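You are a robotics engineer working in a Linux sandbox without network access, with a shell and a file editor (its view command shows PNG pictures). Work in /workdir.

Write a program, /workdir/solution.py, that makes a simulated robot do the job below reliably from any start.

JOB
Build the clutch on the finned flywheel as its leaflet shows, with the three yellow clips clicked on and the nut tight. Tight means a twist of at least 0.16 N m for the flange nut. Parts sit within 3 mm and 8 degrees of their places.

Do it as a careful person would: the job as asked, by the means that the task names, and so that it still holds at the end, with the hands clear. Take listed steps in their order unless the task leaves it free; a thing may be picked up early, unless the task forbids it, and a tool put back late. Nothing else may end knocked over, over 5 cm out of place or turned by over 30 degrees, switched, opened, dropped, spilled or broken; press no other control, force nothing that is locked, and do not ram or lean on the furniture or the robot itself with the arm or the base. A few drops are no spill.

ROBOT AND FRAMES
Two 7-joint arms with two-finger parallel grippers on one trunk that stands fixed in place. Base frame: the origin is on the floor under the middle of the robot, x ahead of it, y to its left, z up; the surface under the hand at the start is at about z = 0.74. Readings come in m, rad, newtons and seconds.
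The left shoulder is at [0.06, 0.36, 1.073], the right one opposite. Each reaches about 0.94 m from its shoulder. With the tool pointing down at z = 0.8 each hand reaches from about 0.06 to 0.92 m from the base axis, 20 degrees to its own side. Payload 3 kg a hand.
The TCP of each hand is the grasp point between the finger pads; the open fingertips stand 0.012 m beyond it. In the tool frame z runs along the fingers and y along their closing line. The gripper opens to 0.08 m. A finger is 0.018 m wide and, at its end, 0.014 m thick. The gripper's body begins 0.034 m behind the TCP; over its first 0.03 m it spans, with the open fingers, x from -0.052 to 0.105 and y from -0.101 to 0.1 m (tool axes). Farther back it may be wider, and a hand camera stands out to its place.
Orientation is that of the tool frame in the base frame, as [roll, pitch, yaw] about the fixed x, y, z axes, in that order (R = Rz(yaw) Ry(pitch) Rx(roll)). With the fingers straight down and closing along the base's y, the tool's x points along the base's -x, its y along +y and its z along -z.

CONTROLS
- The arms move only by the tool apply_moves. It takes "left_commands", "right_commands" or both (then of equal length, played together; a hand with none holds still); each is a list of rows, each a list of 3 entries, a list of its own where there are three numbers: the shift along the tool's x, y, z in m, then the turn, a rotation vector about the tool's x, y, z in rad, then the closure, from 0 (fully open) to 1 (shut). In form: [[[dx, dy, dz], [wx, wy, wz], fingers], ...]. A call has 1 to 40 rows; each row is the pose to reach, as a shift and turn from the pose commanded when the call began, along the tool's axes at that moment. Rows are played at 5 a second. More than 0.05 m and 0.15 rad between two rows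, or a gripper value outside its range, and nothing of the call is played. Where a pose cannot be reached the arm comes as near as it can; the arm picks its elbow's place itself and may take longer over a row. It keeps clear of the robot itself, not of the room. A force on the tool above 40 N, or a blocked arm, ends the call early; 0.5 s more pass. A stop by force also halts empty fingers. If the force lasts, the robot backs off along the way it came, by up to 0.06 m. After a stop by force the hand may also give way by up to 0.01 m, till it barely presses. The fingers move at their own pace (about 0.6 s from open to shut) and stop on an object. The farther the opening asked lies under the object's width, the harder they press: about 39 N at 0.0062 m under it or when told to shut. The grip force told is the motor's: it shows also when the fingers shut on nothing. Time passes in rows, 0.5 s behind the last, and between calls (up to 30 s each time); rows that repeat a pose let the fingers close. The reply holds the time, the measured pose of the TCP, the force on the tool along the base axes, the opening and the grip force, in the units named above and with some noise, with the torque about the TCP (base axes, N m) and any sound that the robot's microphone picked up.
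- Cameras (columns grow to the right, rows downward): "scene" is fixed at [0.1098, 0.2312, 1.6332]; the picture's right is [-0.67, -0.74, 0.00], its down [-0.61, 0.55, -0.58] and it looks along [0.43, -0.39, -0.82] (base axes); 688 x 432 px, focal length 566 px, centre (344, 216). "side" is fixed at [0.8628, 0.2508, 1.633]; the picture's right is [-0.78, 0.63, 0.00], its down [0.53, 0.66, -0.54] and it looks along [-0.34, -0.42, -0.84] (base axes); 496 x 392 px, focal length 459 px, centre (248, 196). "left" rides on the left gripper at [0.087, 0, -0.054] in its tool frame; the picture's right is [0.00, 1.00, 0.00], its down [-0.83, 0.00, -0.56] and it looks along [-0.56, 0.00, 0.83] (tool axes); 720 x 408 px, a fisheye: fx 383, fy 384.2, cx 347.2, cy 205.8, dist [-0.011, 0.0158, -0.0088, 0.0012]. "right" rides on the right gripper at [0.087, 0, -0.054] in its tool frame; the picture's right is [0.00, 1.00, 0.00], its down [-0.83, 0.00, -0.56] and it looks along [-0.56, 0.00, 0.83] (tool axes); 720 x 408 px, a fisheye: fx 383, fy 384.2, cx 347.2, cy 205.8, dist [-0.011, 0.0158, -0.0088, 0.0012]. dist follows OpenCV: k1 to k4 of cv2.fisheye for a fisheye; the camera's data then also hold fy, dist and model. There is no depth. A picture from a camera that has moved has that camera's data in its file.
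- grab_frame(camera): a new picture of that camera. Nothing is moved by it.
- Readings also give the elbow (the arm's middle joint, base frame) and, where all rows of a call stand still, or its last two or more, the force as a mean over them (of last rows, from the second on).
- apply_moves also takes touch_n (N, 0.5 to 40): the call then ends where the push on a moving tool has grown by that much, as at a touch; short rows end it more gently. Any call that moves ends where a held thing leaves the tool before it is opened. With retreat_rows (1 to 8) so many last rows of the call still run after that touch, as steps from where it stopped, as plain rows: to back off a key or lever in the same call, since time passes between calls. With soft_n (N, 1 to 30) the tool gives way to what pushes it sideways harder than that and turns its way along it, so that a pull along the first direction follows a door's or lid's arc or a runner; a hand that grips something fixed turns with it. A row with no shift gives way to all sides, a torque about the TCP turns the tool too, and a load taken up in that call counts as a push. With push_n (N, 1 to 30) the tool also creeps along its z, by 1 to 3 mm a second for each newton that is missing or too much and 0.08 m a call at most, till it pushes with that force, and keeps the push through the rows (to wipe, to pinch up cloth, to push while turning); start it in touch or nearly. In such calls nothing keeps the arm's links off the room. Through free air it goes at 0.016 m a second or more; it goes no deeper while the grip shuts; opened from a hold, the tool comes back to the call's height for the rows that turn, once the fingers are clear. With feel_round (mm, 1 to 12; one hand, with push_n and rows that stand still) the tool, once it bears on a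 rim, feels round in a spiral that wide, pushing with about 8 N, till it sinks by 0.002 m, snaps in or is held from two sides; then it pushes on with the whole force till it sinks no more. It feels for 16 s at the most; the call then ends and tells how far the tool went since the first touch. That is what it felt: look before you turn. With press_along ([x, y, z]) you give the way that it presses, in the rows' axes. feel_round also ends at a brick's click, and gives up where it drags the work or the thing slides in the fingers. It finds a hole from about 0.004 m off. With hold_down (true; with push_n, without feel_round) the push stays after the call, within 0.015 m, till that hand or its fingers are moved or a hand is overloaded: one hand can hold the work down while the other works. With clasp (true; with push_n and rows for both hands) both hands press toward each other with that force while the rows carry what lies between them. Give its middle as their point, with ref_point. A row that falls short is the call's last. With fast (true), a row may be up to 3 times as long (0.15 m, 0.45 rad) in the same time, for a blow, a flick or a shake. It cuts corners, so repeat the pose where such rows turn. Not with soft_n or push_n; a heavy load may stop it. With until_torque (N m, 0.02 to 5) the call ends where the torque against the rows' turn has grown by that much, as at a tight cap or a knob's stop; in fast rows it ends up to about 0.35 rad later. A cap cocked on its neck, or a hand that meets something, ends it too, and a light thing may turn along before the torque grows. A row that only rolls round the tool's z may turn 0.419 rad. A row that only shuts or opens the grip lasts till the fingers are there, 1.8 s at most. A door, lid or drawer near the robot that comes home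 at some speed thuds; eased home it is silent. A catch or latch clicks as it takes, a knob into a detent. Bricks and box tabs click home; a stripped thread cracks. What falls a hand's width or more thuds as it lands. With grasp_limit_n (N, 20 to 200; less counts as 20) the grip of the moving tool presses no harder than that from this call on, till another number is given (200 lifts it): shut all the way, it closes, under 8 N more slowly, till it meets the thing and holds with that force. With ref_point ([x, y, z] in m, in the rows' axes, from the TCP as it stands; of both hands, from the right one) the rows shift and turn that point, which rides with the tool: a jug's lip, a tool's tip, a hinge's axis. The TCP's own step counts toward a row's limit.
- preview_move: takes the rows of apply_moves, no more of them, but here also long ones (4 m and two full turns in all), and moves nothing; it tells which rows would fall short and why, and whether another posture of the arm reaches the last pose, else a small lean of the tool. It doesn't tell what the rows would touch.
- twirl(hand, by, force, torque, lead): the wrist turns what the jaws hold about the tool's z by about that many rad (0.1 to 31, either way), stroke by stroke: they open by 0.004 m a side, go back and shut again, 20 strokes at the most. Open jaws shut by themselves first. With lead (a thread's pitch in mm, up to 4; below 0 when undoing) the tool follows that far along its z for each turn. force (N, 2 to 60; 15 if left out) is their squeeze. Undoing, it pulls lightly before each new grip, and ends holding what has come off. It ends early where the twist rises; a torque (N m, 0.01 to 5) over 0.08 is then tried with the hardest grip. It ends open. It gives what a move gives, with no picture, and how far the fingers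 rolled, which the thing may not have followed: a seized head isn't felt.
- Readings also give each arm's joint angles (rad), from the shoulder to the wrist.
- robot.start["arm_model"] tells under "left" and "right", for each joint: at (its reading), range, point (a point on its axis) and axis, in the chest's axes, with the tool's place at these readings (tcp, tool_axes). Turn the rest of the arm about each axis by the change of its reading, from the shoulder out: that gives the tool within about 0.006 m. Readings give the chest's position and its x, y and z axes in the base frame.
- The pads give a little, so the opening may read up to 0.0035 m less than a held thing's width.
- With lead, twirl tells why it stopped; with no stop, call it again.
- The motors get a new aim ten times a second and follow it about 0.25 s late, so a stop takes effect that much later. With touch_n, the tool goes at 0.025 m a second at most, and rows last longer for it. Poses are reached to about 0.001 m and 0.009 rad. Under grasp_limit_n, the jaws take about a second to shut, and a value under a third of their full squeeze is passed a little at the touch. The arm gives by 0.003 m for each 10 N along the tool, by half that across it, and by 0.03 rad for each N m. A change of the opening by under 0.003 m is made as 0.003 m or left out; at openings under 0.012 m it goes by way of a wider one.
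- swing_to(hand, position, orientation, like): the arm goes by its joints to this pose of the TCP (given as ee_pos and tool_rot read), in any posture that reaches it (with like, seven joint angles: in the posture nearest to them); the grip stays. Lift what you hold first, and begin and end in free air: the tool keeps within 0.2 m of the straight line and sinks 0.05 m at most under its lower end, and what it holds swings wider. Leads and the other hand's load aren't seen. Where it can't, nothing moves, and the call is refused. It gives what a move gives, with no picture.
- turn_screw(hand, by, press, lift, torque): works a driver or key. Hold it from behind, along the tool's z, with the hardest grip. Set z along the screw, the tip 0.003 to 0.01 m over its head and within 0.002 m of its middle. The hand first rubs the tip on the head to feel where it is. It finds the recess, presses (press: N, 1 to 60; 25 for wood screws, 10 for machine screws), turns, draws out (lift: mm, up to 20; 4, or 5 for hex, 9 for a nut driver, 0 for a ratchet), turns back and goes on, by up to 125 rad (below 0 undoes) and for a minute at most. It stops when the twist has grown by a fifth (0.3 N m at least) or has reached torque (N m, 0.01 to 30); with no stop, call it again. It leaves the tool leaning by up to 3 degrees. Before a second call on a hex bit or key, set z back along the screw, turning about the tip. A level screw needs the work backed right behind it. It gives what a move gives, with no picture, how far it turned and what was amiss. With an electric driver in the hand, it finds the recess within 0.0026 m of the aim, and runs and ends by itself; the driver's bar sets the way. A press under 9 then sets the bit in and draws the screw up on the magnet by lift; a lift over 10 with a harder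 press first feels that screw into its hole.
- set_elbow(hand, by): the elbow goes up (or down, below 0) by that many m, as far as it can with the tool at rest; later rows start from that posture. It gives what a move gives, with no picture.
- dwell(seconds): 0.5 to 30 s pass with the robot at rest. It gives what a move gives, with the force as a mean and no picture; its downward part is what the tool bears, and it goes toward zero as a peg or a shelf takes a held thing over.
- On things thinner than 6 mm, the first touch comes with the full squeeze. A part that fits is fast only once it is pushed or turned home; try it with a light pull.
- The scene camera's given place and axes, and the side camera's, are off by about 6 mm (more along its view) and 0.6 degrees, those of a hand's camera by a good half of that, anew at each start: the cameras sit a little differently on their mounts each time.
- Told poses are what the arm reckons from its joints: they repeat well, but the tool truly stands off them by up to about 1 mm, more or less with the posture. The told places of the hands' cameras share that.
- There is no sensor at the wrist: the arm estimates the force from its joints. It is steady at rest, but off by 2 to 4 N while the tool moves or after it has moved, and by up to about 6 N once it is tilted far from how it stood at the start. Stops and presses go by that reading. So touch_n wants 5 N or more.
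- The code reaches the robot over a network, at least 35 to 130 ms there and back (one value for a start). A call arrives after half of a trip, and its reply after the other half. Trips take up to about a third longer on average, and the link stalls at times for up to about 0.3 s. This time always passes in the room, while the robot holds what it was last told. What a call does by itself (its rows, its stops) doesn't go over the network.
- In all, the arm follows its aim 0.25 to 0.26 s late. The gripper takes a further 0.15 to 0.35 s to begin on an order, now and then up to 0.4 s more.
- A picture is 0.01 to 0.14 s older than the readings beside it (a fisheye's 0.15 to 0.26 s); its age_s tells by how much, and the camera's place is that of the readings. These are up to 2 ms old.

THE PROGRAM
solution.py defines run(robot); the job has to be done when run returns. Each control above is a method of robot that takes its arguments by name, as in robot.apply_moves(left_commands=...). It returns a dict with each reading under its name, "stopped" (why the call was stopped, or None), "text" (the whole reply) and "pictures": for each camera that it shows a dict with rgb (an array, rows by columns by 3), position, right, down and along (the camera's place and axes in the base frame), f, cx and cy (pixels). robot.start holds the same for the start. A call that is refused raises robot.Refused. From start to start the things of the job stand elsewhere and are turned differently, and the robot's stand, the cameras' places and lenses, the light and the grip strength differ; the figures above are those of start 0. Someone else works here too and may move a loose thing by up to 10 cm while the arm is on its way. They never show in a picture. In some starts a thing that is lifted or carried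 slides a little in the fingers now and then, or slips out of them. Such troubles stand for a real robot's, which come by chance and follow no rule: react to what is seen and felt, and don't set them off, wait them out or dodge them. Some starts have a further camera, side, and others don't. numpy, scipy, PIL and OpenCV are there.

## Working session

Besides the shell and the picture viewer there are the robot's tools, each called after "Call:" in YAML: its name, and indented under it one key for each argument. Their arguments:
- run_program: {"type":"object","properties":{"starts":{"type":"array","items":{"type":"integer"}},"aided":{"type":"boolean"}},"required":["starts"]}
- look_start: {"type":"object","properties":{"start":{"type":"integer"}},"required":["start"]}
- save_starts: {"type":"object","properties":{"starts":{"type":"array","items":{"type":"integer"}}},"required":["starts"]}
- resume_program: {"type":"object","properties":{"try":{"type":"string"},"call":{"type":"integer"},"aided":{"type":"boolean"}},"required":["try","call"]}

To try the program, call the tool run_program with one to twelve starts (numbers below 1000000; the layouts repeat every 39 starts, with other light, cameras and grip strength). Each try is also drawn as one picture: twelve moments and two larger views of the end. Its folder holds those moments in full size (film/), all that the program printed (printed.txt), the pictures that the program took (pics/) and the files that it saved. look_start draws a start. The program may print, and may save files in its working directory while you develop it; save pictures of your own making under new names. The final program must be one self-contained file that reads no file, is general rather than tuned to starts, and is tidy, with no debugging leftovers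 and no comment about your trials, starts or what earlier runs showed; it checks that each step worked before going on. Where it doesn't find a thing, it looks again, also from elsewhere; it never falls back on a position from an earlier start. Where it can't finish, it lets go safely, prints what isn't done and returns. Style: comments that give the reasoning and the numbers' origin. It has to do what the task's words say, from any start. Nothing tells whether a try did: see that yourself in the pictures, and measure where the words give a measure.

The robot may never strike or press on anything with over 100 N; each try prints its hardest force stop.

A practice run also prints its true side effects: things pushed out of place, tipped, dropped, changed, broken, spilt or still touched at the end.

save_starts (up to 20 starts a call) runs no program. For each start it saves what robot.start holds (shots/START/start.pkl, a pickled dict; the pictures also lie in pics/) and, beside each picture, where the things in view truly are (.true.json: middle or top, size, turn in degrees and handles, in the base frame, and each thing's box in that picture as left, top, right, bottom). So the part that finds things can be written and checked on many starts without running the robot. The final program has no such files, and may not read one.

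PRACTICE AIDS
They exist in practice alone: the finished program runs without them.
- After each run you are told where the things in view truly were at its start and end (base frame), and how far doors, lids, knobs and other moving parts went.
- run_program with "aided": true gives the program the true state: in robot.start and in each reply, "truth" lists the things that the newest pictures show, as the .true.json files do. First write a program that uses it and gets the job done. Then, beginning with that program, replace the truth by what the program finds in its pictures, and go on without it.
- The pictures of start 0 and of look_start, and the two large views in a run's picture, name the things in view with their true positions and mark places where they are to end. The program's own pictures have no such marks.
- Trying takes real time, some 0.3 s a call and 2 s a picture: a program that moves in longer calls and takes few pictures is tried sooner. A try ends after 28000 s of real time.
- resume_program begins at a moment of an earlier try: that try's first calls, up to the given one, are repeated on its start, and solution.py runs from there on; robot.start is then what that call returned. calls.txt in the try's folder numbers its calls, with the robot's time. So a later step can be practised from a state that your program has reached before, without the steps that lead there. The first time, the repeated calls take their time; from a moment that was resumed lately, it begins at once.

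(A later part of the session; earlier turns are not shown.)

```bash
cd /workdir && cat src/70_job.py
```

```text
# ---------------------------------------------------------------------------
# Handling
# ---------------------------------------------------------------------------

ON_EDGE = Pose((0, 0, TIP - 5 * MM), spin((np.pi / 2, 0, 0)))       # a shim that the jaws hold by its faces


class Load:
    """A part in the fingers. held is its pose in the tool frame as last seen, as_taken the same when it was gripped."""

    def __init__(self, part, grip, held):
        self.part, self.grip, self.held, self.width = part, grip, held, grip.hand.opening
        self.as_taken = held
        self.yaw = None         # the tool's yaw over its seat, once that is chosen

    def hang(self, lean):
        """How far the part, the fingertips, or (with 3 mm to spare) the gripper's body reach below the TCP."""
        gripper = np.array([(-9, 0, 12), (9, 0, 12), (-55, 0, -32)]) * MM
        points = np.vstack([Part(self.part.shape, self.held).rims(), gripper])
        return -(points @ tool_axes(0.0, lean)[2]).min()

    def tcp_for(self, place, yaw, lean=0.0, point=(0, 0, 0)):
        """Where the TCP has to be for this point of the part to be at that place."""
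        return place - tool_axes(yaw, lean) @ self.held(point)


class Handler:
    """Looks for parts, takes them, carries them and puts them down."""

    def __init__(self, robot):
        self.hands = [Hand(robot, side) for side in ("left", "right")]
        self.bench = Bench()
        self.attempt = None         # the grip that is being tried, as in Bench.mishaps
        self.last_held = self.hands[0].pos      # where a hand last had a part: a fallen one is sought there first
        self.sought_in_vain = []    # and at these places last

    def free_height(self, hand):
        """The TCP's height at which the fingers and their load pass 16 mm over the stud, or a nut on its tip."""
        top = STUD_TOP + NUT_TOP * self.bench.count_seated(DRUM)
        return self.bench.level + (top + 16) * MM + (hand.load.hang(hand.lean) if hand.load else TIP)

    def go(self, hand, pos, yaw=None, lean=None, **options):
        """A straight move that has to arrive."""
        # After a push the hand stands off the pose that it was sent to, which a second move takes out.
        if hand.move(pos, yaw, lean, **options) and np.linalg.norm(hand.pos - pos) > 3 * MM:
            hand.move(pos, **options)
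        self.check(hand, pos)

    def check(self, hand, pos):
        """Poses are reached to about 1 mm, and 20 N would push the hand 6 mm off."""
        self.check_load(hand)
        if hand.stopped or np.linalg.norm(hand.pos - pos) > 6 * MM:
            raise Trouble(f"the {hand.side} hand did not get where it was sent")

    def check_load(self, hand):
        """Jaws that have closed by more than their pads can give have lost their load."""
        if hand.load:
            self.last_held = hand.pos
        if hand.load and hand.opening < hand.load.width - 3.5 * MM:
            load, hand.load = hand.load, None
            self.check_flat(load.part, load.grip)
            raise Trouble(f"the {load.part.shape.name} has left the fingers")

    def check_flat(self, part, grip):
        """A shim may flip up between the jaws, which then stay open by its thickness."""
        if part.shape is SHIM and abs(grip.hand.opening / MM - SHIM_THICK) < 0.8:
            grip.hand.load = Load(part, grip, ON_EDGE)
            raise Slid("the shim is on edge between the fingers")

    def rise(self, hand, height=None):
        height = height or self.free_height(hand)
        if hand.pos[2] < height - 3 * MM:
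            self.go(hand, back_to(height, hand.pos, hand.yaw, hand.lean))

    def route(self, hand, end):
        """Stances that lead to this one, and whether they leave enough room.

        Where turning on the way would be tight, the hand turns upright on the spot: at either end
        of the way, or at a hub in front of its shoulder, well off the wall.
        """
        hub = np.append(hand.shoulder[:2] + (0.45, -0.2 * hand.out), max(hand.pos[2], end[0][2]))
        routes = [[end]] + [[(at, np.clip(yaw, *hand.yaw_range(at)), 0.0) for yaw in (hand.yaw, end[1])] + [end]
                            for at in (hand.pos, end[0], hub)]

        def room(tool):
            """To the sides, and to what lies on the table, which the free height clears by some 20 mm."""
            return min(hand.room(self.bench.fixtures, tool, hand.opening), tool.pos[2] - self.free_height(hand) + 0.02)

        def least_room(route):
            postures = [hand.joints] + [hand.posture(*stance) for stance in route]
            return (min(room(hand.chain(joints)[0]) for leg in zip(postures, postures[1:])
                        for joints in np.linspace(*leg, 2 + int(abs(leg[1] - leg[0]).max() / 0.1)))
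                    - max(hand.stretch(*stance) > REACH for stance in route))

        # No route has more room than its ends.
        enough = min(0.015, room(hand.pose) - 2 * MM, room(tool_pose(*end)) - 2 * MM)
        route = next((route for route in routes if least_room(route) >= enough), None)
        return route or max(routes, key=least_room), bool(route)

    def travel(self, hand, pos, yaw, lean=0.0):
        """Go up, across and, if pos is lower than the free height, stop above it."""
        end = (back_to(max(self.free_height(hand), pos[2]), pos, yaw, lean), yaw, lean)
        self.rise(hand)
        # A swing that untwists the arm sags by up to 40 mm, so it may have to begin higher.
        for height in self.free_height(hand) + np.array([0, 0.04, 0.08]):
            way_up = [Pose(at, hand.pose.axes) for at in np.linspace(hand.pos, np.append(hand.pos[:2], height), 4)]
            if hand.pos[2] < height - 0.01 and hand.can_follow(hand.joints, way_up):
                self.go(hand, way_up[-1].pos)
            route, roomy = self.route(hand, end)
            if roomy:
                break
        for stance in route:
            if np.linalg.norm(stance[0] - hand.pos) > 2 * MM or hand.turn_to(*stance[1:]) > 0.03:
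                hand.swing(*stance)
                self.check(hand, stance[0])

    def carry(self, hand, pos, yaw, lean=0.0):
        """Take the load to above pos on the low way. False, with no move made, if there is none."""
        way = low_way(self.bench, hand, pos, yaw, lean)
        if way:
            if way[0][0][2] > hand.pos[2] + 2 * MM:
                self.go(hand, way[0][0], pace=0.012)
            hand.follow(way[1:])
            self.check(hand, way[-1][0])
        return bool(way)

    def park(self, hand):
        pos = PARKED * (1, hand.out, 1)
        if np.linalg.norm(hand.pos - pos) > 0.02:
            self.travel(hand, pos, 0.0)

    def use(self, hand):
        """Only one hand is over the table at a time."""
        for other in self.hands:
            if other is not hand:
                self.park(other)

    def survey(self, again=False):
        """Picture the whole table from 0.25 m up, in three rows, and find everything anew.

        The rows cover what the hands can reach, with each place in several pictures. To look again,
        rows are added in between and farther out, as far as the last survey showed room for them.
        """
        bench, views = self.bench, []
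        for hand, rows, extra in zip(self.hands, ((0.17,), (-0.35, -0.09)), ((0.04, 0.3), (-0.44, -0.22))):
            self.use(hand)
            hand.set_jaws(WIDE)
            mine, xs = [], [0.37, 0.51, 0.64, 0.77]
            for y in sorted(rows + extra * again):
                for x in xs:
                    pos = np.array([x + 0.05 * (y in extra), y, bench.level + 0.25])
                    if y in rows or (hand.stretch(pos, 0.0) < REACH
                                     and hand.room(bench.fixtures, tool_pose(pos, 0.0), WIDE) > 0.015):
                        self.travel(hand, pos, 0.0)
                        mine.append(hand.look())
                xs.reverse()
            if hand.wood is None:       # most of what these pictures show is the table
                find_pads(hand, mine[0])
                hand.wood = np.median(np.vstack([view.chroma[view.clear > 0] for view in mine]), axis=0) @ (1, 1j)
            views += mine
        bench.take_in(views)

    def look_at_shims(self):
        """Picture the shims closely from two sides, which tells how each lies. The rack is found by them."""
        bench = self.bench
        shims = sorted((part for part in bench.loose if part.shape is SHIM), key=lambda part: part.middle[1])
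        while shims:
            centre = np.append(shims[len(shims) // 2].middle[:2], bench.level)
            # The right hand has just ended the survey, so it is preferred.
            hand = min(self.hands, key=lambda h: apart(h.shoulder, centre) - 0.1 * (h.side == "right"))
            self.use(hand)
            yaw, views = bearing(centre - hand.shoulder), []
            for aside in (0.035, -0.035):
                self.travel(hand, centre + 0.13 * UP + aside * heading(yaw + np.pi / 2), yaw)
                views.append(hand.look())
            bench.rack = bench.rack or find_rack(views, centre)
            # These pictures take in a whole rack from its middle.
            for shim in [shim for shim in shims if apart(shim.middle, centre) < 0.075]:
                shims.remove(shim)
                shim.pose = bench.find_rest(views, shim)

    def locate(self, view, part, least=0.5):
        """Measure an upright part that should be within 15 mm of where it was seen last. False if it is not there."""
        shape, starts = part.shape, [part.pose]
        for _, pose in search(view, shape, part.middle, 0.015, max(0.4 * MM, shape.radius / 70), 2):
            if shape.period:
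                starts.append(Pose.flat(pose.pos, part.yaw + wrap(pose.yaw - part.yaw, shape.period)))
            else:
                starts.append(Pose(pose.pos, part.pose.axes))
        if part is self.bench.flywheel:
            starts += [turn_to_match([view], shape, start) for start in starts]
        pose = likeliest([view], shape, [fit([view], shape, start, on_table(shape)) for start in starts])
        if part is self.bench.flywheel:
            pose = fit([view], shape, self.bench.choose_third([view], pose), on_table(shape))
        if not believed(view, shape, pose, least):
            return False
        part.pose = stand_clip([view], pose.pos) if shape is CLIP else pose
        return True

    def locate_by_drum(self, view):
        """The drum hides much of the flywheel, and is then the better mark. Returns it, or None if it is not seen."""
        flywheel, seat = self.bench.flywheel, dict(self.bench.seated).get(DRUM, SEATS[DRUM][0])
        drum = Part(DRUM, flywheel.pose @ seat)
        if self.bench.count_seated(BUSH) and self.locate(view, drum):
            turn = (drum.yaw - seat.yaw) if self.bench.count_seated(DRUM) else flywheel.yaw
            flywheel.pose = Pose.flat(np.append(drum.middle[:2], flywheel.middle[2]), turn)
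            return drum

    def locate_flywheel(self, view):
        """Measure it anew, wherever within 15 mm it stands and however it is turned."""
        self.locate_by_drum(view)
        if not self.locate(view, self.bench.flywheel):
            raise Trouble("the flywheel is not where it was")

    def study(self, place, shapes, but=None):
        """Picture a place from three sides. Returns a part of one of these shapes that lies there, or None."""
        bench, place = self.bench, np.append(place[:2], self.bench.level)
        hand = max(self.hands, key=lambda h: len(viewpoints(bench, h, place)) - apart(h.shoulder, place))
        stances = viewpoints(bench, hand, place)
        if len(stances) < 2:
            return None
        self.use(hand)
        hand.set_jaws(WIDE)
        views, others = [], [other for other in bench.parts() if other not in (but, bench.rack)]
        for stance in stances:
            self.travel(hand, *stance)
            views.append(hand.look())
            for other in others:
                other.hide_in(views[-1])
        spots = bench.odd_spots(views, place, 0.07, MM, others)[:2]
        spots += [place] * all(apart(place, spot) > 4 * MM for spot in spots)
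        if but is bench.flywheel:       # a drum that hangs on the stud rests with its rim on the disc
            spots = [place + (25 * heading(way) + DISC_TOP * UP) * MM for way in ALL_ROUND[::4]]
        part, merit = max((find_any_way(views, shape, spot) for shape in shapes for spot in spots),
                          key=lambda found: found[1])
        return part if merit and bench.on_top(part.middle) else None

    def find_again(self, part):
        """A part that is not seen upright where it was may have fallen over there."""
        found = self.study(part.middle, [part.shape], part)
        if not found:
            self.bench.ghosts.append((part.shape, part.middle))
            raise Trouble(f"the {part.shape.name} is not where it was")
        part.pose, axis = found.pose, found.pose.axes[:, 2]
        # The ends of a lying clip look alike. If it was put down lying, it still points the same way.
        if part.shape is CLIP and abs(axis[2]) < 0.5 and axis @ part.axis < 0:
            part.pose = part.pose @ CLIP_FLIPPED

    def find_fallen(self):
        """Study up to six places where something unknown lies, for as long as a part is missing."""
        def rank(spot):
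            return sum(apart(spot, other) < 0.025 for other in self.sought_in_vain), apart(spot, self.last_held)

        bench, studied = self.bench, []
        if bench.missing(DRUM) and bench.count_seated(BUSH):
            drum = self.study(bench.flywheel.middle, [DRUM], bench.flywheel)
            if drum and not drum.fallen and apart(drum.middle, bench.flywheel.middle) < 4 * MM:
                return bench.note(pending=(DRUM, SEATS[DRUM][0]))
            if drum:
                bench.add(drum)
        for spot in sorted(bench.spots, key=rank):
            shapes = list(filter(bench.missing, KIT))
            if shapes and len(studied) < 6 and all(apart(spot, other) > 0.025 for other in studied):
                studied.append(spot)
                if part := self.study(spot, shapes):
                    bench.add(part)
                else:
                    self.sought_in_vain.append(spot)

    def examine(self, part, grip):
        """Hover over a part as for this grip, and measure it and its neighbours."""
        bench = self.bench
        # One picture shows no height. That is in doubt at the rack, and where there is no grip or one has failed.
        doubtful = (part.fallen or bench.over_rack(part.rims()) or not grip
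                    or any(apart(pos, part.middle) < 0.02 for _, pos, _ in bench.mishaps))
        if doubtful and part is not bench.flywheel and not bench.racked(part):
            return self.find_again(part)
        if not grip:
            return
        self.use(grip.hand)
        self.attempt = (grip.hand, *grip.stance(part)[:2])
< truncated lines 284-613 >
...self.move_flywheel(self.staging())
        self.take(flywheel, grip)
        self.tipped.append(toward)
        poses = path(grip, toward)
        self.go(hand, poses[0].pos + 2 * MM * UP, pace=0.005)
        hand.pass_through(poses + poses[-1:] * 4 + poses[::-1])
        self.check(hand, poses[0].pos)
        self.release(hand, grip.opening)

    def measure_flywheel(self, view):
        """It stands loose, and each part that goes on may shift it by a millimetre or two."""
        flywheel, shape = self.bench.flywheel, self.bench.flywheel.shape
        start = Pose.flat(np.append(flywheel.middle[:2], self.bench.level), flywheel.yaw)
        flywheel.pose = fit([view], shape, start, spread(2, 0.2, 0, 0.03), (8, 5, 3, 2, 2))
        if match([view], shape, flywheel.pose) < 0.45:
            self.locate_flywheel(view)
            if self.worker.load and abs(wrap(flywheel.yaw - start.yaw)) > 0.15:
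                raise Trouble("the flywheel has been turned")

    def aim(self, seat):
        """The TCP's place with the load on its seat, its place with the load 3 mm over the pin or stud, and the yaw."""
        load, target = self.worker.load, self.bench.flywheel.pose @ seat
        shape, yaw = load.part.shape, load.yaw
        if shape is SHOE:       # it turns a little as the jaws close, and has to meet two pins
            yaw += wrap(target.yaw - (Pose(axes=tool_axes(yaw)) @ load.held).yaw)
        goal = load.tcp_for(target.pos, yaw)
        top = PIVOT_TOP if shape in (SHIM, SHOE, CLIP) else STUD_TOP
        return goal, np.append(goal[:2], self.bench.level + (top + 3) * MM + load.hang(0.0)), yaw

    def bring_over(self, seat):
        """Carry the load to beside the flywheel, see there whether it has slid, and go in to above its seat."""
        bench, hand = self.bench, self.worker
        shape, centre = hand.load.part.shape, bench.flywheel.middle
        middle = (bench.flywheel.pose @ seat)(shape.middle)
        outward = heading(bearing((middle if shape in (SHIM, SHOE, CLIP) else hand.pos) - centre))
        _, above, yaw = self.aim(seat)
        beside = self.carry(hand, above + (beside_flywheel(shape) - apart(middle, centre)) * outward + 2 * MM * UP, yaw)
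        bench.pending = (shape, seat)       # should it slip out from here on, it may well land on its seat
        if beside:
            view = hand.look()
            self.measure_load(hand, view)
            if shape is not DRUM:       # which may hide it from here
                self.measure_flywheel(view)
            _, above, yaw = self.aim(seat)
            self.rise(hand, above[2] + 4 * MM)
            self.go(hand, np.append(above[:2], hand.pos[2]), yaw, pace=0.012)
        else:
            self.travel(hand, above, yaw)

    def line_up(self, seat):
        """Bring the load exactly over the pin or stud that it goes onto. Returns the TCP's place once it is seated.

        Part and flywheel are measured in the same picture, so that what is left of the camera's error cancels.
        """
        hand = self.worker
        self.rise(hand, self.aim(seat)[1][2])
        for _ in range(4):
            view = hand.look()
            self.measure_load(hand, view)
            self.measure_flywheel(view)
            goal, above, yaw = self.aim(seat)
            # Only a picture from just above the pin counts. 0.012 rad is 0.35 mm at a shoe's guide pin.
            low = hand.pos[2] < above[2] + 6 * MM
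            if low and apart(goal, hand.pos) < 0.4 * MM and abs(yaw - hand.yaw) < 0.012:
                break
            if not low or apart(goal, hand.pos) > 1.5 * MM or abs(yaw - hand.yaw) > 0.008:
                self.go(hand, np.append(goal[:2], max(hand.pos[2], above[2])), yaw)
            if not low:
                self.go(hand, above, pace=0.005, touch_n=8)
            hand.settle(above)
        return goal

    def lower(self, pos, pace=0.002, touch_n=6):
        """Go down to pos till something is felt; returns by how much the hand stays above it."""
        self.worker.move(np.append(self.worker.pos[:2], pos[2]), pace=pace, touch_n=touch_n)
        self.check_load(self.worker)
        return self.worker.pos[2] - pos[2]

    def drop_shim(self, goal):
        # The shim falls the rest of the way down its pivot.
        self.lower((self.bench.level + OVER_GUIDES + TIP) * UP, touch_n=9)
        return self.worker.pos[2] - goal[2] < (PIVOT_TOP - DISC_TOP - 1.5) * MM

    def lower_shoe(self, goal):
        # 2.5 mm above its seat the gripper's body is still 3 mm clear of the stud.
        # The pivot's chamfer guides it the last half millimetre, which takes some 6 N.
        short = self.lower(goal + 2.5 * MM * UP, touch_n=13)
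        if short > 1.5 * MM:
            self.worker.ease()
        # A fingertip that meets the next shoe stops it 5 mm short, but on both its pins; the guide pin's tip, 7 mm.
        return short < 5.8 * MM

    def click_clip(self, goal):
        hand = self.worker
        # It meets its pin 3.5 mm above the seat, and snaps on at 25 N or less.
        if self.lower(goal, 0.001, 5) > 5 * MM:
            return False
        for force in (28, 32):
            if not hand.snapped:
                hand.press_slowly(force)
        return True

    def lower_bush(self, goal):
        hand = self.worker
        # The shaft's shoulder would stop it 30 mm above its seat. Once past that, it may be a push fit.
        if self.lower(goal, 0.003, 10) > 26 * MM:
            return False
        hand.press(20, 10)
        hand.ease()
        return True

    def lower_drum(self, goal):
        hand = self.worker
        # Its bore meets the bush 18 mm above the seat, and may be a push fit on it.
        if self.lower(goal, 0.003) > 21 * MM:
            return False
        hand.press(28, 16)
        hand.ease()
        return True

    def start_nut(self, goal):
        # The stud's tip enters it by 3 mm before the thread begins, 7.5 mm above the seat.
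        # Where it catches on the tip's chamfer, a firmer push guides it in.
        if self.lower(goal, 0.001, 5) > 8.7 * MM and self.lower(goal, 0.001, 11) > 9.5 * MM:
            return False
        self.worker.roll(STROKE, LEAD * STROKE)
        return True

    def find_on_seat(self, shape, seat, yaw=None):
        """The pose, on the flywheel, of a part that is on its seat or has stuck on its way down to it; else None.

        yaw is the turn of a nut or drum, if that is known.
        """
        view, flywheel = self.worker.look(), self.bench.flywheel
        self.measure_flywheel(view)
        behind, poses = (assembly(self.bench.seated), flywheel.pose), []
        for height in np.arange(0, SHAFT_TOP - COLLAR_TOP + 1 if shape is BUSH else PIVOT_TOP - DISC_TOP, 2) * MM:
            pose = flywheel.pose @ seat.nudged(np.r_[height * UP, 0, 0, 0])
            if shape in (DRUM, NUT):
                pose = turn_to_match([view], shape, pose) if yaw is None else Pose.flat(pose.pos, yaw)
            poses.append(fit([view], shape, pose, spread(0.3, 2, 0.02, 0.05 * bool(shape.period)), behind=behind))
            if shape is SHIM and height:        # it may have jammed aslant on its pin
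                poses += [fit([view], shape, Pose(pose.pos, spin(0.5 * heading(way))), spread(0.3, 2, 0.15),
                              behind=behind) for way in ALL_ROUND[::3]]
        pose = likeliest([view], shape, poses, behind)
        if believed(view, shape, pose, 0.6, behind):
            return flywheel.pose.inverse() @ pose

    def make_sure(self, shape, seat):
        """See that the part is home, else bring it home; then note it there."""
        bench, hand = self.bench, self.worker
        self.use(hand)
        # A clip that has not clicked stands only 2 mm proud. Unless it was heard to snap, it is pushed once more.
        unsure = shape is CLIP and not hand.snapped
        for attempt in range(4):        # each further look is from another side
            yaw = hand.mid_yaw(bench.flywheel.middle) + STROKE / 2 if shape is NUT else hand.yaw
            if attempt:
                yaw += 0.7 * np.sign(hand.mid_yaw(bench.flywheel.middle) - yaw)
            self.travel(hand, bench.flywheel.middle + 0.11 * UP + 0.015 * heading(yaw), yaw)
            found = self.find_on_seat(shape, seat)
            if not found and attempt:
                bench.note(pending=None)
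                if shape is NUT:
                    self.clear_stud()
                return False
            if not found:
                continue
            if shape is NUT:
                found = self.screw_down(found, seat)
            # A part gets half of the 8 degrees allowed, and 2 mm of the 3, as a height is measured to a millimetre.
            home = found.pos[2] - seat.pos[2] < 2 * MM and found.tilt < 0.07 and not unsure
            # A shim that hangs lower on its pin than the fingertips can follow is taken down by the shoe.
            if home or shape is NUT or shape is SHIM and found.pos[2] < OVER_GUIDES:
                bench.note(seated=(shape, Pose.flat(np.append(found.pos[:2], seat.pos[2]), found.yaw)))
                self.moves = 0
                return True
            self.push_home(shape, found)
            unsure = False
        raise Trouble(f"the {shape.name} does not go home")

    def push_home(self, shape, found):
        """Push with the fingertips on a part that stands proud of its seat."""
        bench, hand = self.bench, self.worker
        # Where the fingertips go, and how far apart: astride of a hub or a pin, else shut on top.
        point, opening = {DRUM: ((0, 0, DRUM_WEB), 40), BUSH: ((0, 0, BUSH_FLANGE), 23), SHIM: ((0, 0, 8), 12),
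                          CLIP: ((0, 0, CLIP_TOP), 0), SHOE: ((*27 * heading(0.7)[:2], SHOE_TOP), 0)}[shape]
        tips = (bench.flywheel.pose @ Pose.flat(found.pos, found.yaw))(np.array(point) * MM)
        yaw = hand.yaw + np.pi / 2 if shape in (DRUM, BUSH) else bearing(bench.flywheel.middle - tips)
        hand.set_jaws(opening * MM)
        self.travel(hand, tips, hand.wound(yaw, tips))
        self.lower(tips + TIP * UP, 0.004)
        if shape is SHIM:
            self.drop_shim(tips)
        elif shape is CLIP:
            hand.press_slowly(30)
        else:
            hand.press(28 if shape is DRUM else 15, 14)
            hand.ease()
        self.release(hand, 30 * MM + opening * MM)

    def clear_stud(self):
        """A nut that is not seen square on the stud may sit cocked on its tip. If the jaws meet it, take it off."""
        hand, nut = self.worker, Part(NUT, Pose(self.bench.flywheel.middle + (STUD_TOP - 5) * MM * UP))
        grip = Grip(hand, Hold((0, 0, 3), [], 44, 19), hand.mid_yaw(nut.middle) - STROKE / 2, 0.0)
        pos, yaw, _ = grip.stance(nut)
        hand.set_jaws(grip.opening)
        self.travel(hand, pos, yaw)
        self.lower(pos, 0.004)
        hand.set_jaws(0.0)
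        if hand.opening < 14 * MM:      # the bare stud
            return self.release(hand, grip.opening)
        hand.roll(-STROKE, -LEAD * STROKE)
        hand.load = Load(nut, grip, hand.pose.inverse() @ nut.pose)
        hand.load.width = min(hand.opening, 19 * MM)        # it may yet turn its flats to the jaws
        raise Trouble("the nut sat cocked on the stud")

    def screw_down(self, nut, seat):
        """Turn the nut stroke by stroke till it is tight. Poses are on the flywheel."""
        bench, hand = self.bench, self.worker
        hand.set_jaws(30 * MM)
        idle = []
        for _ in range(18):         # its 7.5 mm take 9 strokes
            top_yaw, there = hand.mid_yaw(bench.flywheel.middle) + STROKE / 2, bench.flywheel.pose @ nut
            yaw = top_yaw + wrap(there.yaw + np.pi / 2 - top_yaw, TURN / 6)
            self.go(hand, there.pos + (5 * MM + TIP) * UP, yaw, pace=0.005)
            self.grip_nut()
            idle.append(hand.torque[2])
            if nut.pos[2] - seat.pos[2] > 2.5 * MM:     # a stroke is 0.83 mm, so this one cannot bring it home
                hand.roll(STROKE, LEAD * STROKE)
            elif self.pull_tight(np.median(idle)):
                self.release(hand, 30 * MM)
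                return nut
            hand.set_jaws(30 * MM)
            # What is left of a push would sink the fingertips onto the drum's hub as they turn back.
            hand.roll(np.round((hand.yaw - top_yaw) / (TURN / 6)) * TURN / 6, -4 * MM)
            nut = self.find_on_seat(NUT, seat, hand.yaw + np.pi / 2)
            if not nut:
                raise Trouble("the nut is not to be seen on the stud")
        raise Trouble("the nut does not get tight")

    def grip_nut(self):
        """Shut the jaws on the flats. Off them, their width tells how far to turn, but not which way."""
        hand = self.worker
        for way in (1, -1, 1, -1):
            hand.set_jaws(0.0)
            width = hand.opening + 0.5 * MM         # what the pads give
            if 17 * MM < width < 19.7 * MM:
                return
            hand.set_jaws(30 * MM)
            hand.roll(way * (TURN / 12 - np.arccos(min(width / (22 * MM), 1))))     # the corners are 22 mm apart
        raise Trouble("the jaws do not meet the nut's flats")

    def pull_tight(self, idle):
        """One more stroke; True if it took enough twist. idle is what the torque reads with no load.

        The flywheel stands loose and turns along at 0.1 N m. Pushed onto the table with 16 N it holds
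        about 0.35 N m, and its slipping then keeps the thread from harm. The torque's reading is off by up to
        0.3 N m, so it counts only if the pictures show that the flywheel did slip in a last, slow turn.
        """
        hand = self.worker
        hand.roll(STROKE - 0.3, step=0.13, wait=6, push_n=16, until_torque=0.3)
        before = self.locate_by_drum(hand.look())
        if hand.opening < 15 * MM:
            raise Trouble("the nut has left the fingers")
        hand.roll(0.25, step=0.03, wait=6, push_n=16)
        twist = hand.torque[2] - idle
        hand.roll(-0.01)
        hand.ease()
        after = self.locate_by_drum(hand.look())
        # The drum's holes show its turn to 0.01 rad. The pads and the arm take up to half of the hand's turn.
        return bool(before and after and twist > TIGHT and wrap(before.yaw - after.yaw, DRUM.period) > 0.09)


def run(robot):
    """Build the clutch, or say what is not done; either way end with the hands empty and clear."""
    job = Job(robot)
    try:
        job.build()
        print("The clutch is built.")
    except (Trouble, robot.Refused) as trouble:
        job.let_go()
        missing = [f"{len(seats) - job.bench.count_seated(shape)} x {shape.name}"
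                   for shape, seats in SEATS.items() if job.bench.count_seated(shape) < len(seats)]
        print(f"Given up, as {trouble}. Not done: {', '.join(missing)}.")
    for hand in job.hands:
        try:
            job.park(hand)
        except (Trouble, robot.Refused) as trouble:
            print(f"While drawing back: {trouble}.")
```

```bash
cd /workdir && sed -n 282,616p src/70_job.py
```

```text
        self.use(grip.hand)
        self.attempt = (grip.hand, *grip.stance(part)[:2])
        self.travel(grip.hand, *grip.stance(part))
        view = grip.hand.look()
        for other in bench.loose:
            if other is not part and apart(other.middle, part.middle) < 0.09:
                pose = fit([view], other.shape, other.pose, on_table(other.shape), (10, 6, 3, 2))
                if match([view], other.shape, pose) > 0.7:
                    other.pose = pose
        if part is bench.flywheel:
            self.locate_flywheel(view)
        # An upright part shows 80 % of its edges or more, a shoe on its back still 60 %.
        elif not self.locate(view, part, 0.7):
            self.find_again(part)

    def take(self, part, grip):
        """Grip a part, see how it sits in the fingers, and lift it by 15 mm."""
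        hand, shape, hold = grip.hand, part.shape, grip.hold
        self.use(hand)
        if MM < abs(hand.opening - grip.opening) < 4 * MM:      # the gripper may leave out so small a change
            hand.set_jaws(grip.opening + 8 * MM)
        hand.set_jaws(grip.opening)
        pos, yaw, lean = grip.stance(part)
        self.attempt = (hand, pos, yaw)
        if apart(back_to(hand.pos[2], pos, yaw, lean), hand.pos) > 0.01 or hand.turn_to(yaw, lean) > 0.1:
            self.travel(hand, pos, yaw, lean)
        # The last picture is taken with the fingertips still 12 mm or more above the part.
        low = max(part.rims()[:, 2].max() + 0.012 + TIP, pos[2] + 0.03)
        self.go(hand, back_to(low, pos, yaw, lean), yaw, lean)
        view = hand.look()
        part.pose = fit([view], shape, part.pose, on_table(shape))
        if match([view], shape, part.pose) < 0.4:
            raise Trouble(f"the {shape.name} is not where it was")
        pos, yaw, lean = grip.stance(part)
        self.go(hand, back_to(low - 0.008, pos, yaw, lean), yaw, lean)
        hand.settle(back_to(low - 0.008, pos, yaw, lean))
        # A touch counts from 5 N, above the estimate's own error of 4 N; where none is expected, from 8 N.
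        if hold.feel:
            self.go(hand, back_to(pos[2] + 3 * MM, pos, yaw, lean), pace=0.004, touch_n=8)
            self.touch_down(hand, part, pos)
        else:
            self.go(hand, pos, pace=0.004, touch_n=8)
        hand.set_jaws(0.0)
        self.check_flat(part, grip)
        # The pads give by up to 3.5 mm. A part that is only to be moved may also turn as they close.
        if not (hold.width - 4 * MM if hold.final else hold.width / 2) < hand.opening < hold.width + 3 * MM:
            raise Trouble(f"the jaws closed to {hand.opening / MM:.1f} mm on the {shape.name}")
        held = hand.pose.inverse() @ part.pose
        held.pos[1] -= (hand.pose.inverse()(Pose.flat(part.pose.pos, part.yaw)(hold.point)))[1]   # the jaws centre it
        view = hand.look()
        held = view.tool.inverse() @ refit(view, shape, view.tool @ held, on_table(shape), heading(yaw))
        hand.load, self.attempt = Load(part, grip, held), None
        self.go(hand, back_to(hand.pos[2] + 0.015, hand.pos, hand.yaw, lean), pace=0.005)

    def touch_down(self, hand, part, pos):
        """Set the open fingertips on what the part lies on, which should be met with the TCP at pos."""
        if hand.move(pos - 4 * MM * UP, pace=0.0006, touch_n=5):
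            raise Trouble("the fingertips did not touch down")
        if self.bench.racked(part):
            # A fingertip beyond the rack's edge would strike it as the jaws shut, so they slide to its middle first.
            rack = self.bench.rack.pose
            off = rack.inverse()(hand.pose((0, 0, TIP)))[1]
            if abs(off) > MM:
                hand.move(hand.pos - off * rack.axes[:, 1], pace=0.001, touch_n=8)
        if part.shape is SHIM:
            # So thin a part is held fast only by fingertips that bear down firmly; 3 mm more make 5 to 8 N.
            hand.move(hand.pos - 3 * MM * UP)

    def measure_load(self, hand, view):
        """See whether the load still sits as it was taken.

        One camera cannot tell how far along its line of sight a part is; that was known only while the part lay
        on the table. So it is fitted across that line alone, and once it has slid it has to be taken anew.
        """
        load, shape = hand.load, hand.load.part.shape
        start = view.tool @ load.as_taken
        sight = start(shape.middle + shape.height / 2 * UP) - view.camera.pos
        across = np.cross(sight, view.tool.axes[:, 1]) / np.linalg.norm(sight)
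        doubt = spread(0, 0, 0.02, 0.03 * bool(shape.period))
        doubt[:3, :2] = np.c_[across, 0.5 * view.tool.axes[:, 1]] * MM
        pose = refit(view, shape, start, doubt, across)
        load.held = view.tool.inverse() @ pose
        # A part that sits still is found within 0.3 mm, with 60 % of its edges or more.
        if (match([view], shape, pose) < 0.45 or pose.tilt > 0.12
                or np.linalg.norm(pose(shape.middle) - start(shape.middle)) > 0.7 * MM):
            raise Slid(f"the {shape.name} has slid in the fingers")
        Part(shape, pose).hide_in(view)

    def put_down(self, hand, near, suits=lambda part: True):
        """Set the load on the bare table, at a place and turn that suit what is to follow."""
        load, lean = hand.load, hand.load.grip.last_lean
        part, shape = load.part, load.part.shape
        obstacles, hang = self.bench.obstacles(part), load.hang(lean)
        opening = max(load.grip.hold.opening, load.width + 6 * MM)
        for place in free_places(self.bench, part, near)[:1500:3]:      # neighbouring places are much alike
            tries = []
            for yaw in ALL_ROUND[::2]:
                yaw = hand.wound(yaw, place)
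                pos = np.append(load.tcp_for(place, yaw, lean, shape.middle)[:2], place[2] + hang)
                tries.append((effort(hand, obstacles, pos, yaw, lean, opening), pos, yaw))
            for cost, pos, yaw in sorted(tries, key=lambda t: t[0])[:3]:
                turned = (tool_pose(pos, yaw, lean) @ load.held).yaw if shape.period else 0.0
                part.pose = Pose.flat(place, turned) @ Pose(-shape.middle)
                if cost < np.inf and hand.can_descend(pos, yaw, lean) and suits(part):
                    return self.set_down(hand, pos, yaw, lean, opening)
        raise Trouble(f"there is no free place for the {shape.name}")

    def set_down(self, hand, pos, yaw, lean, opening):
        """Take the load to the stance in which it rests on the table, and let it go."""
        if not self.carry(hand, pos, yaw, lean):
            self.travel(hand, pos, yaw, lean)
            self.go(hand, back_to(pos[2] + 0.02, pos, yaw, lean), pace=0.015)
        hand.move(pos - 0.5 * MM * UP, pace=0.003, touch_n=6)
        self.check_load(hand)
        hand.load.part.axis = (hand.pose @ hand.load.held).axes[:, 2]
        if hand.load.held is ON_EDGE:       # it might stay standing, so one of the opened fingers pushes it over
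            hand.set_jaws(opening)
            hand.move(hand.pose((0, opening / 2 + 6 * MM, 0)), pace=0.004, touch_n=8)
        self.release(hand, opening)

    def release(self, hand, opening):
        """Open the jaws and draw them back along the fingers."""
        hand.set_jaws(opening)
        hand.load = None
        self.rise(hand)


# ---------------------------------------------------------------------------
# The job
# ---------------------------------------------------------------------------

OVER_GUIDES = 33 * MM           # at this height the fingertips are 2 mm clear of the flywheel's guide pins
STROKE = 4 * TURN / 6           # four flats of the nut, well within the last joint's range
LEAD = 1.25 * MM / TURN         # the M8 stud's thread, per rad
TIGHT = 0.16                    # N m, as asked
SLOPE = 0.85                    # the tilt at which a loose part slides, even at a friction of 1
PATIENCE = 20                   # setbacks after which the job is given up


class Job(Handler):
    """Puts the parts onto the flywheel. The worker is the hand that does so."""

    def __init__(self, robot):
        super().__init__(robot)
        self.worker, self.calibrated = None, []
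        self.moves = 0              # how often a part was moved since the last one was seated
        self.tipped = []            # the yaws toward which the flywheel has been tipped

    def build(self):
        """The leaflet's order: shims, shoes, clips, bush, drum, nut."""
        setbacks, ready = 0, False
        for shape, seats in SEATS.items():
            while self.bench.count_seated(shape) < len(seats):
                try:
                    if not ready:
                        self.prepare()
                        ready = True
                    if self.bench.pending:
                        self.make_sure(*self.bench.pending)
                    else:
                        self.mount(shape)
                except Trouble as trouble:
                    setbacks += 1
                    print(f"Setback {setbacks}: {trouble}.")
                    if setbacks >= PATIENCE:
                        raise
                    self.bench.mishaps += [self.attempt] * bool(self.attempt)
                    self.let_go()
                    ready, self.attempt = False, None

    def let_go(self):
        """Put down what is held and draw the hands back."""
        for hand in self.hands:
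            for _ in range(2):
                try:
                    if hand.load:
                        self.bench.note(pending=None)
                        self.put_down(hand, self.staging())
                except Trouble as trouble:
                    print(f"While putting down: {trouble}.")
            if hand.load:       # then it is set on whatever is below it
                hand.move(np.append(hand.pos[:2], self.bench.level + TIP), pace=0.005, touch_n=6)
                hand.load = None
            if hand.closure == 1:
                hand.set_jaws(hand.opening + 8 * MM)
            for lean in (hand.lean, 0.0):       # along the fingers, or failing that straight up
                if hand.pos[2] < self.free_height(hand) - 3 * MM:
                    hand.move(back_to(self.free_height(hand), hand.pos, hand.yaw, lean), pace=0.015)

    def staging(self):
        """A point between the flywheel and the robot's middle, near which parts are put down."""
        return (self.bench.flywheel.middle + (0.5, -0.1 if self.worker is self.hands[1] else 0.1, 0)) / 2

    def prepare(self):
        """Find everything, see that a hand can work all round the flywheel, and measure that closely."""
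        bench = self.bench
        self.survey()
        if any(map(bench.missing, KIT)):
            self.survey(again=True)
        self.look_at_shims()
        self.find_fallen()
        flywheel = bench.flywheel
        for part in bench.loose:        # a drum that has fallen onto the flywheel hides it, and cannot be tipped off
            if part.shape is DRUM and apart(part.middle, flywheel.middle) < DISC.radius + DRUM.radius / 2:
                self.fetch(part, self.staging(), lambda drum: True)
        by_nearness = sorted(self.hands, key=lambda h: apart(h.shoulder, flywheel.middle) - 0.1 * (h is self.worker))
        able = [hand for hand in by_nearness if can_work(bench, hand, flywheel.middle)]
        self.worker = hand = (able or by_nearness)[0]
        if not able or self.flywheel_in_the_way():
            self.move_flywheel(flywheel.middle)
        self.use(hand)
        hand.set_jaws(WIDE)
        # A first picture from higher up finds the flywheel. Three more, from all round, calibrate the camera.
        views = []
        for i, turn in enumerate((-0.7,) if hand in self.calibrated else (-0.7, -2.1, 0.7, 2.1)):
            yaw = hand.mid_yaw(flywheel.middle) - hand.out * turn
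            self.travel(hand, flywheel.middle + (0.1 + 0.04 * (i == 0)) * UP + 0.015 * heading(yaw), yaw)
            views.append(hand.look())
            if i == 0:
                self.locate_flywheel(views[0])
        if hand not in self.calibrated:
            flywheel.pose = calibrate(hand, views, flywheel.shape, flywheel.pose)
            if match(views, flywheel.shape, flywheel.pose) < 0.55:
                raise Trouble("the pictures of the flywheel do not agree")
            bench.level = flywheel.pose.pos[2]
            self.calibrated.append(hand)

    def flywheel_in_the_way(self):
        return any(in_the_way(self.bench, part, self.hands) is self.bench.flywheel for part in self.bench.loose)

    def move_flywheel(self, near):
        """Take it to a place that stays good even if it is set down 10 mm off."""
        def suits(flywheel):
            return can_work(self.bench, self.worker, flywheel.middle + (0.01, 0, 0)) and not self.flywheel_in_the_way()

        self.examine(self.bench.flywheel, self.grip_to_fetch(self.bench.flywheel))
        self.fetch(self.bench.flywheel, near, suits)

    def grip_to_fetch(self, part):
        return fetching_grip(self.bench, part, sorted(self.hands, key=lambda hand: hand is not self.worker))

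    def fetch(self, part, near, suits):
        """Move a part that has been examined, with either hand and leaning if need be."""
        grip = self.grip_to_fetch(part)
        if not grip:
            raise Trouble(f"no hand can get at the {part.shape.name}")
        self.take(part, grip)
        self.put_down(grip.hand, near, suits)

    def mount(self, shape):
        """Get one more part of this kind onto the flywheel, or at least nearer to it."""
        bench, hand = self.bench, self.worker
        parts = [part for part in bench.loose if part.shape is shape]
        hand.snapped = False
        self.moves += 1
        if self.moves % 12 == 0:        # even a part on its head and out of reach takes only half as many
            raise Trouble("moving parts about does not help")
        if bench.missing(shape):
            # It may have fallen onto the flywheel: onto a seat, or else beside one.
            if any(self.make_sure(shape, seat) for seat in free_seats(bench, shape)):
                return
            bench.ghosts.clear()        # or a closer look may have missed it
            self.tip_flywheel()
            raise Trouble(f"a {shape.name} was not to be seen on the table")
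        part = min(parts, key=lambda p: (not straight_on(bench, p, hand), apart(p.middle, bench.flywheel.middle)))
        plan = straight_on(bench, part, hand)
        self.examine(part, plan[0] if plan else self.grip_to_fetch(part))
        plan = straight_on(bench, part, hand)       # the closer look may change it
        if not plan:
            other = in_the_way(bench, part, self.hands)
            if other is bench.flywheel:
                return self.move_flywheel(other.middle)
            if other:
                self.examine(other, self.grip_to_fetch(other))
            return self.fetch(other or part, self.staging(), lambda p: straight_on(bench, p, hand))
        grip, seat = plan
        self.take(part, grip)
        try:
            self.put_on(part, seat)
        except Slid as slid:
            print(f"Putting it back, as {slid}.")
            bench.note(pending=None)
            self.put_down(hand, self.staging(), lambda p: straight_on(bench, p, hand))

    def put_on(self, part, seat):
        """Each kind of part has its own way in, which returns False where the part lands on the pin's tip instead."""
        bench, hand, shape = self.bench, self.worker, part.shape
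        insert = {SHIM: self.drop_shim, SHOE: self.lower_shoe, CLIP: self.click_clip,
                  BUSH: self.lower_bush, DRUM: self.lower_drum, NUT: self.start_nut}[shape]
        # The yaw is chosen once: so low, a turn to another one would sweep the fingers through the shaft.
        hand.load.yaw = seat_yaw(bench, shape, seat, hand.load.grip)[1]
        self.bring_over(seat)
        if not any(insert(self.line_up(seat)) for _ in range(2)):
            raise Trouble(f"the {shape.name} would not go on")
        bench.loose.remove(part)
        self.release(hand, hand.opening + 8 * MM)
        bench.note(pending=(shape, seat))
        if not self.make_sure(shape, seat):
            raise Trouble(f"the {shape.name} is not on its seat")

    def tip_flywheel(self):
        """Tip it over its rim, so that what lies loose on it slides off. Seated parts stay on their pins.

        It is tipped along the jaws' closing line; across that line it would only swivel between the pads.
        """
        bench, hand, flywheel = self.bench, self.worker, self.bench.flywheel
        obstacles = bench.obstacles(flywheel)

        def path(grip, toward):
            # The arm gives by 2 mm under the flywheel's weight, which is to rest on the rim.
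            rim, hinge = flywheel.middle + DISC.radius * heading(toward), heading(toward + np.pi / 2)
            return [Pose(rim - 2 * MM * UP, spin(angle * hinge)) @ Pose(-rim) @ tool_pose(*grip.stance(flywheel))
                    for angle in np.linspace(0, SLOPE, 13)]

        def rate(cost, grip, toward):
            # What slides off lands 25 mm beyond the rim. It gets by best where no pivot pin stands.
            poses, landing = path(grip, toward), flywheel.middle + (DISC.radius + 0.025) * heading(toward)
            if (np.linalg.norm(bench.bare - landing, axis=1).min() > 0.02
                    or min(hand.room(obstacles, pose, grip.hold.width) for pose in poses[::3]) < 5 * MM
                    or np.linalg.norm(hand.wrist(poses[-1]) - hand.shoulder) > REACH
                    or not hand.can_follow(hand.posture(*grip.stance(flywheel)), poses)):
                return np.inf
            return (cost + abs(wrap(toward - flywheel.yaw - 1.7, TURN / 3))
                    + 100 * max(0.04 - np.linalg.norm((obstacles - landing)[:, :2], axis=1).min(), 0)
                    + sum(2 + 2 * np.cos(toward - earlier) for earlier in self.tipped))

        plans = [(cost, grip, grip.stance(flywheel)[1] + side)
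                 for cost, grip in grips(bench, flywheel, [hand]) for side in (np.pi / 2, -np.pi / 2)]
        rated = [(rate(*plan), *plan[1:]) for plan in plans]
        cost, grip, toward = min(rated, key=lambda plan: plan[0], default=[np.inf] * 3)
        if cost == np.inf:
            return self.move_flywheel(self.staging())
        self.take(flywheel, grip)
        self.tipped.append(toward)
        poses = path(grip, toward)
```

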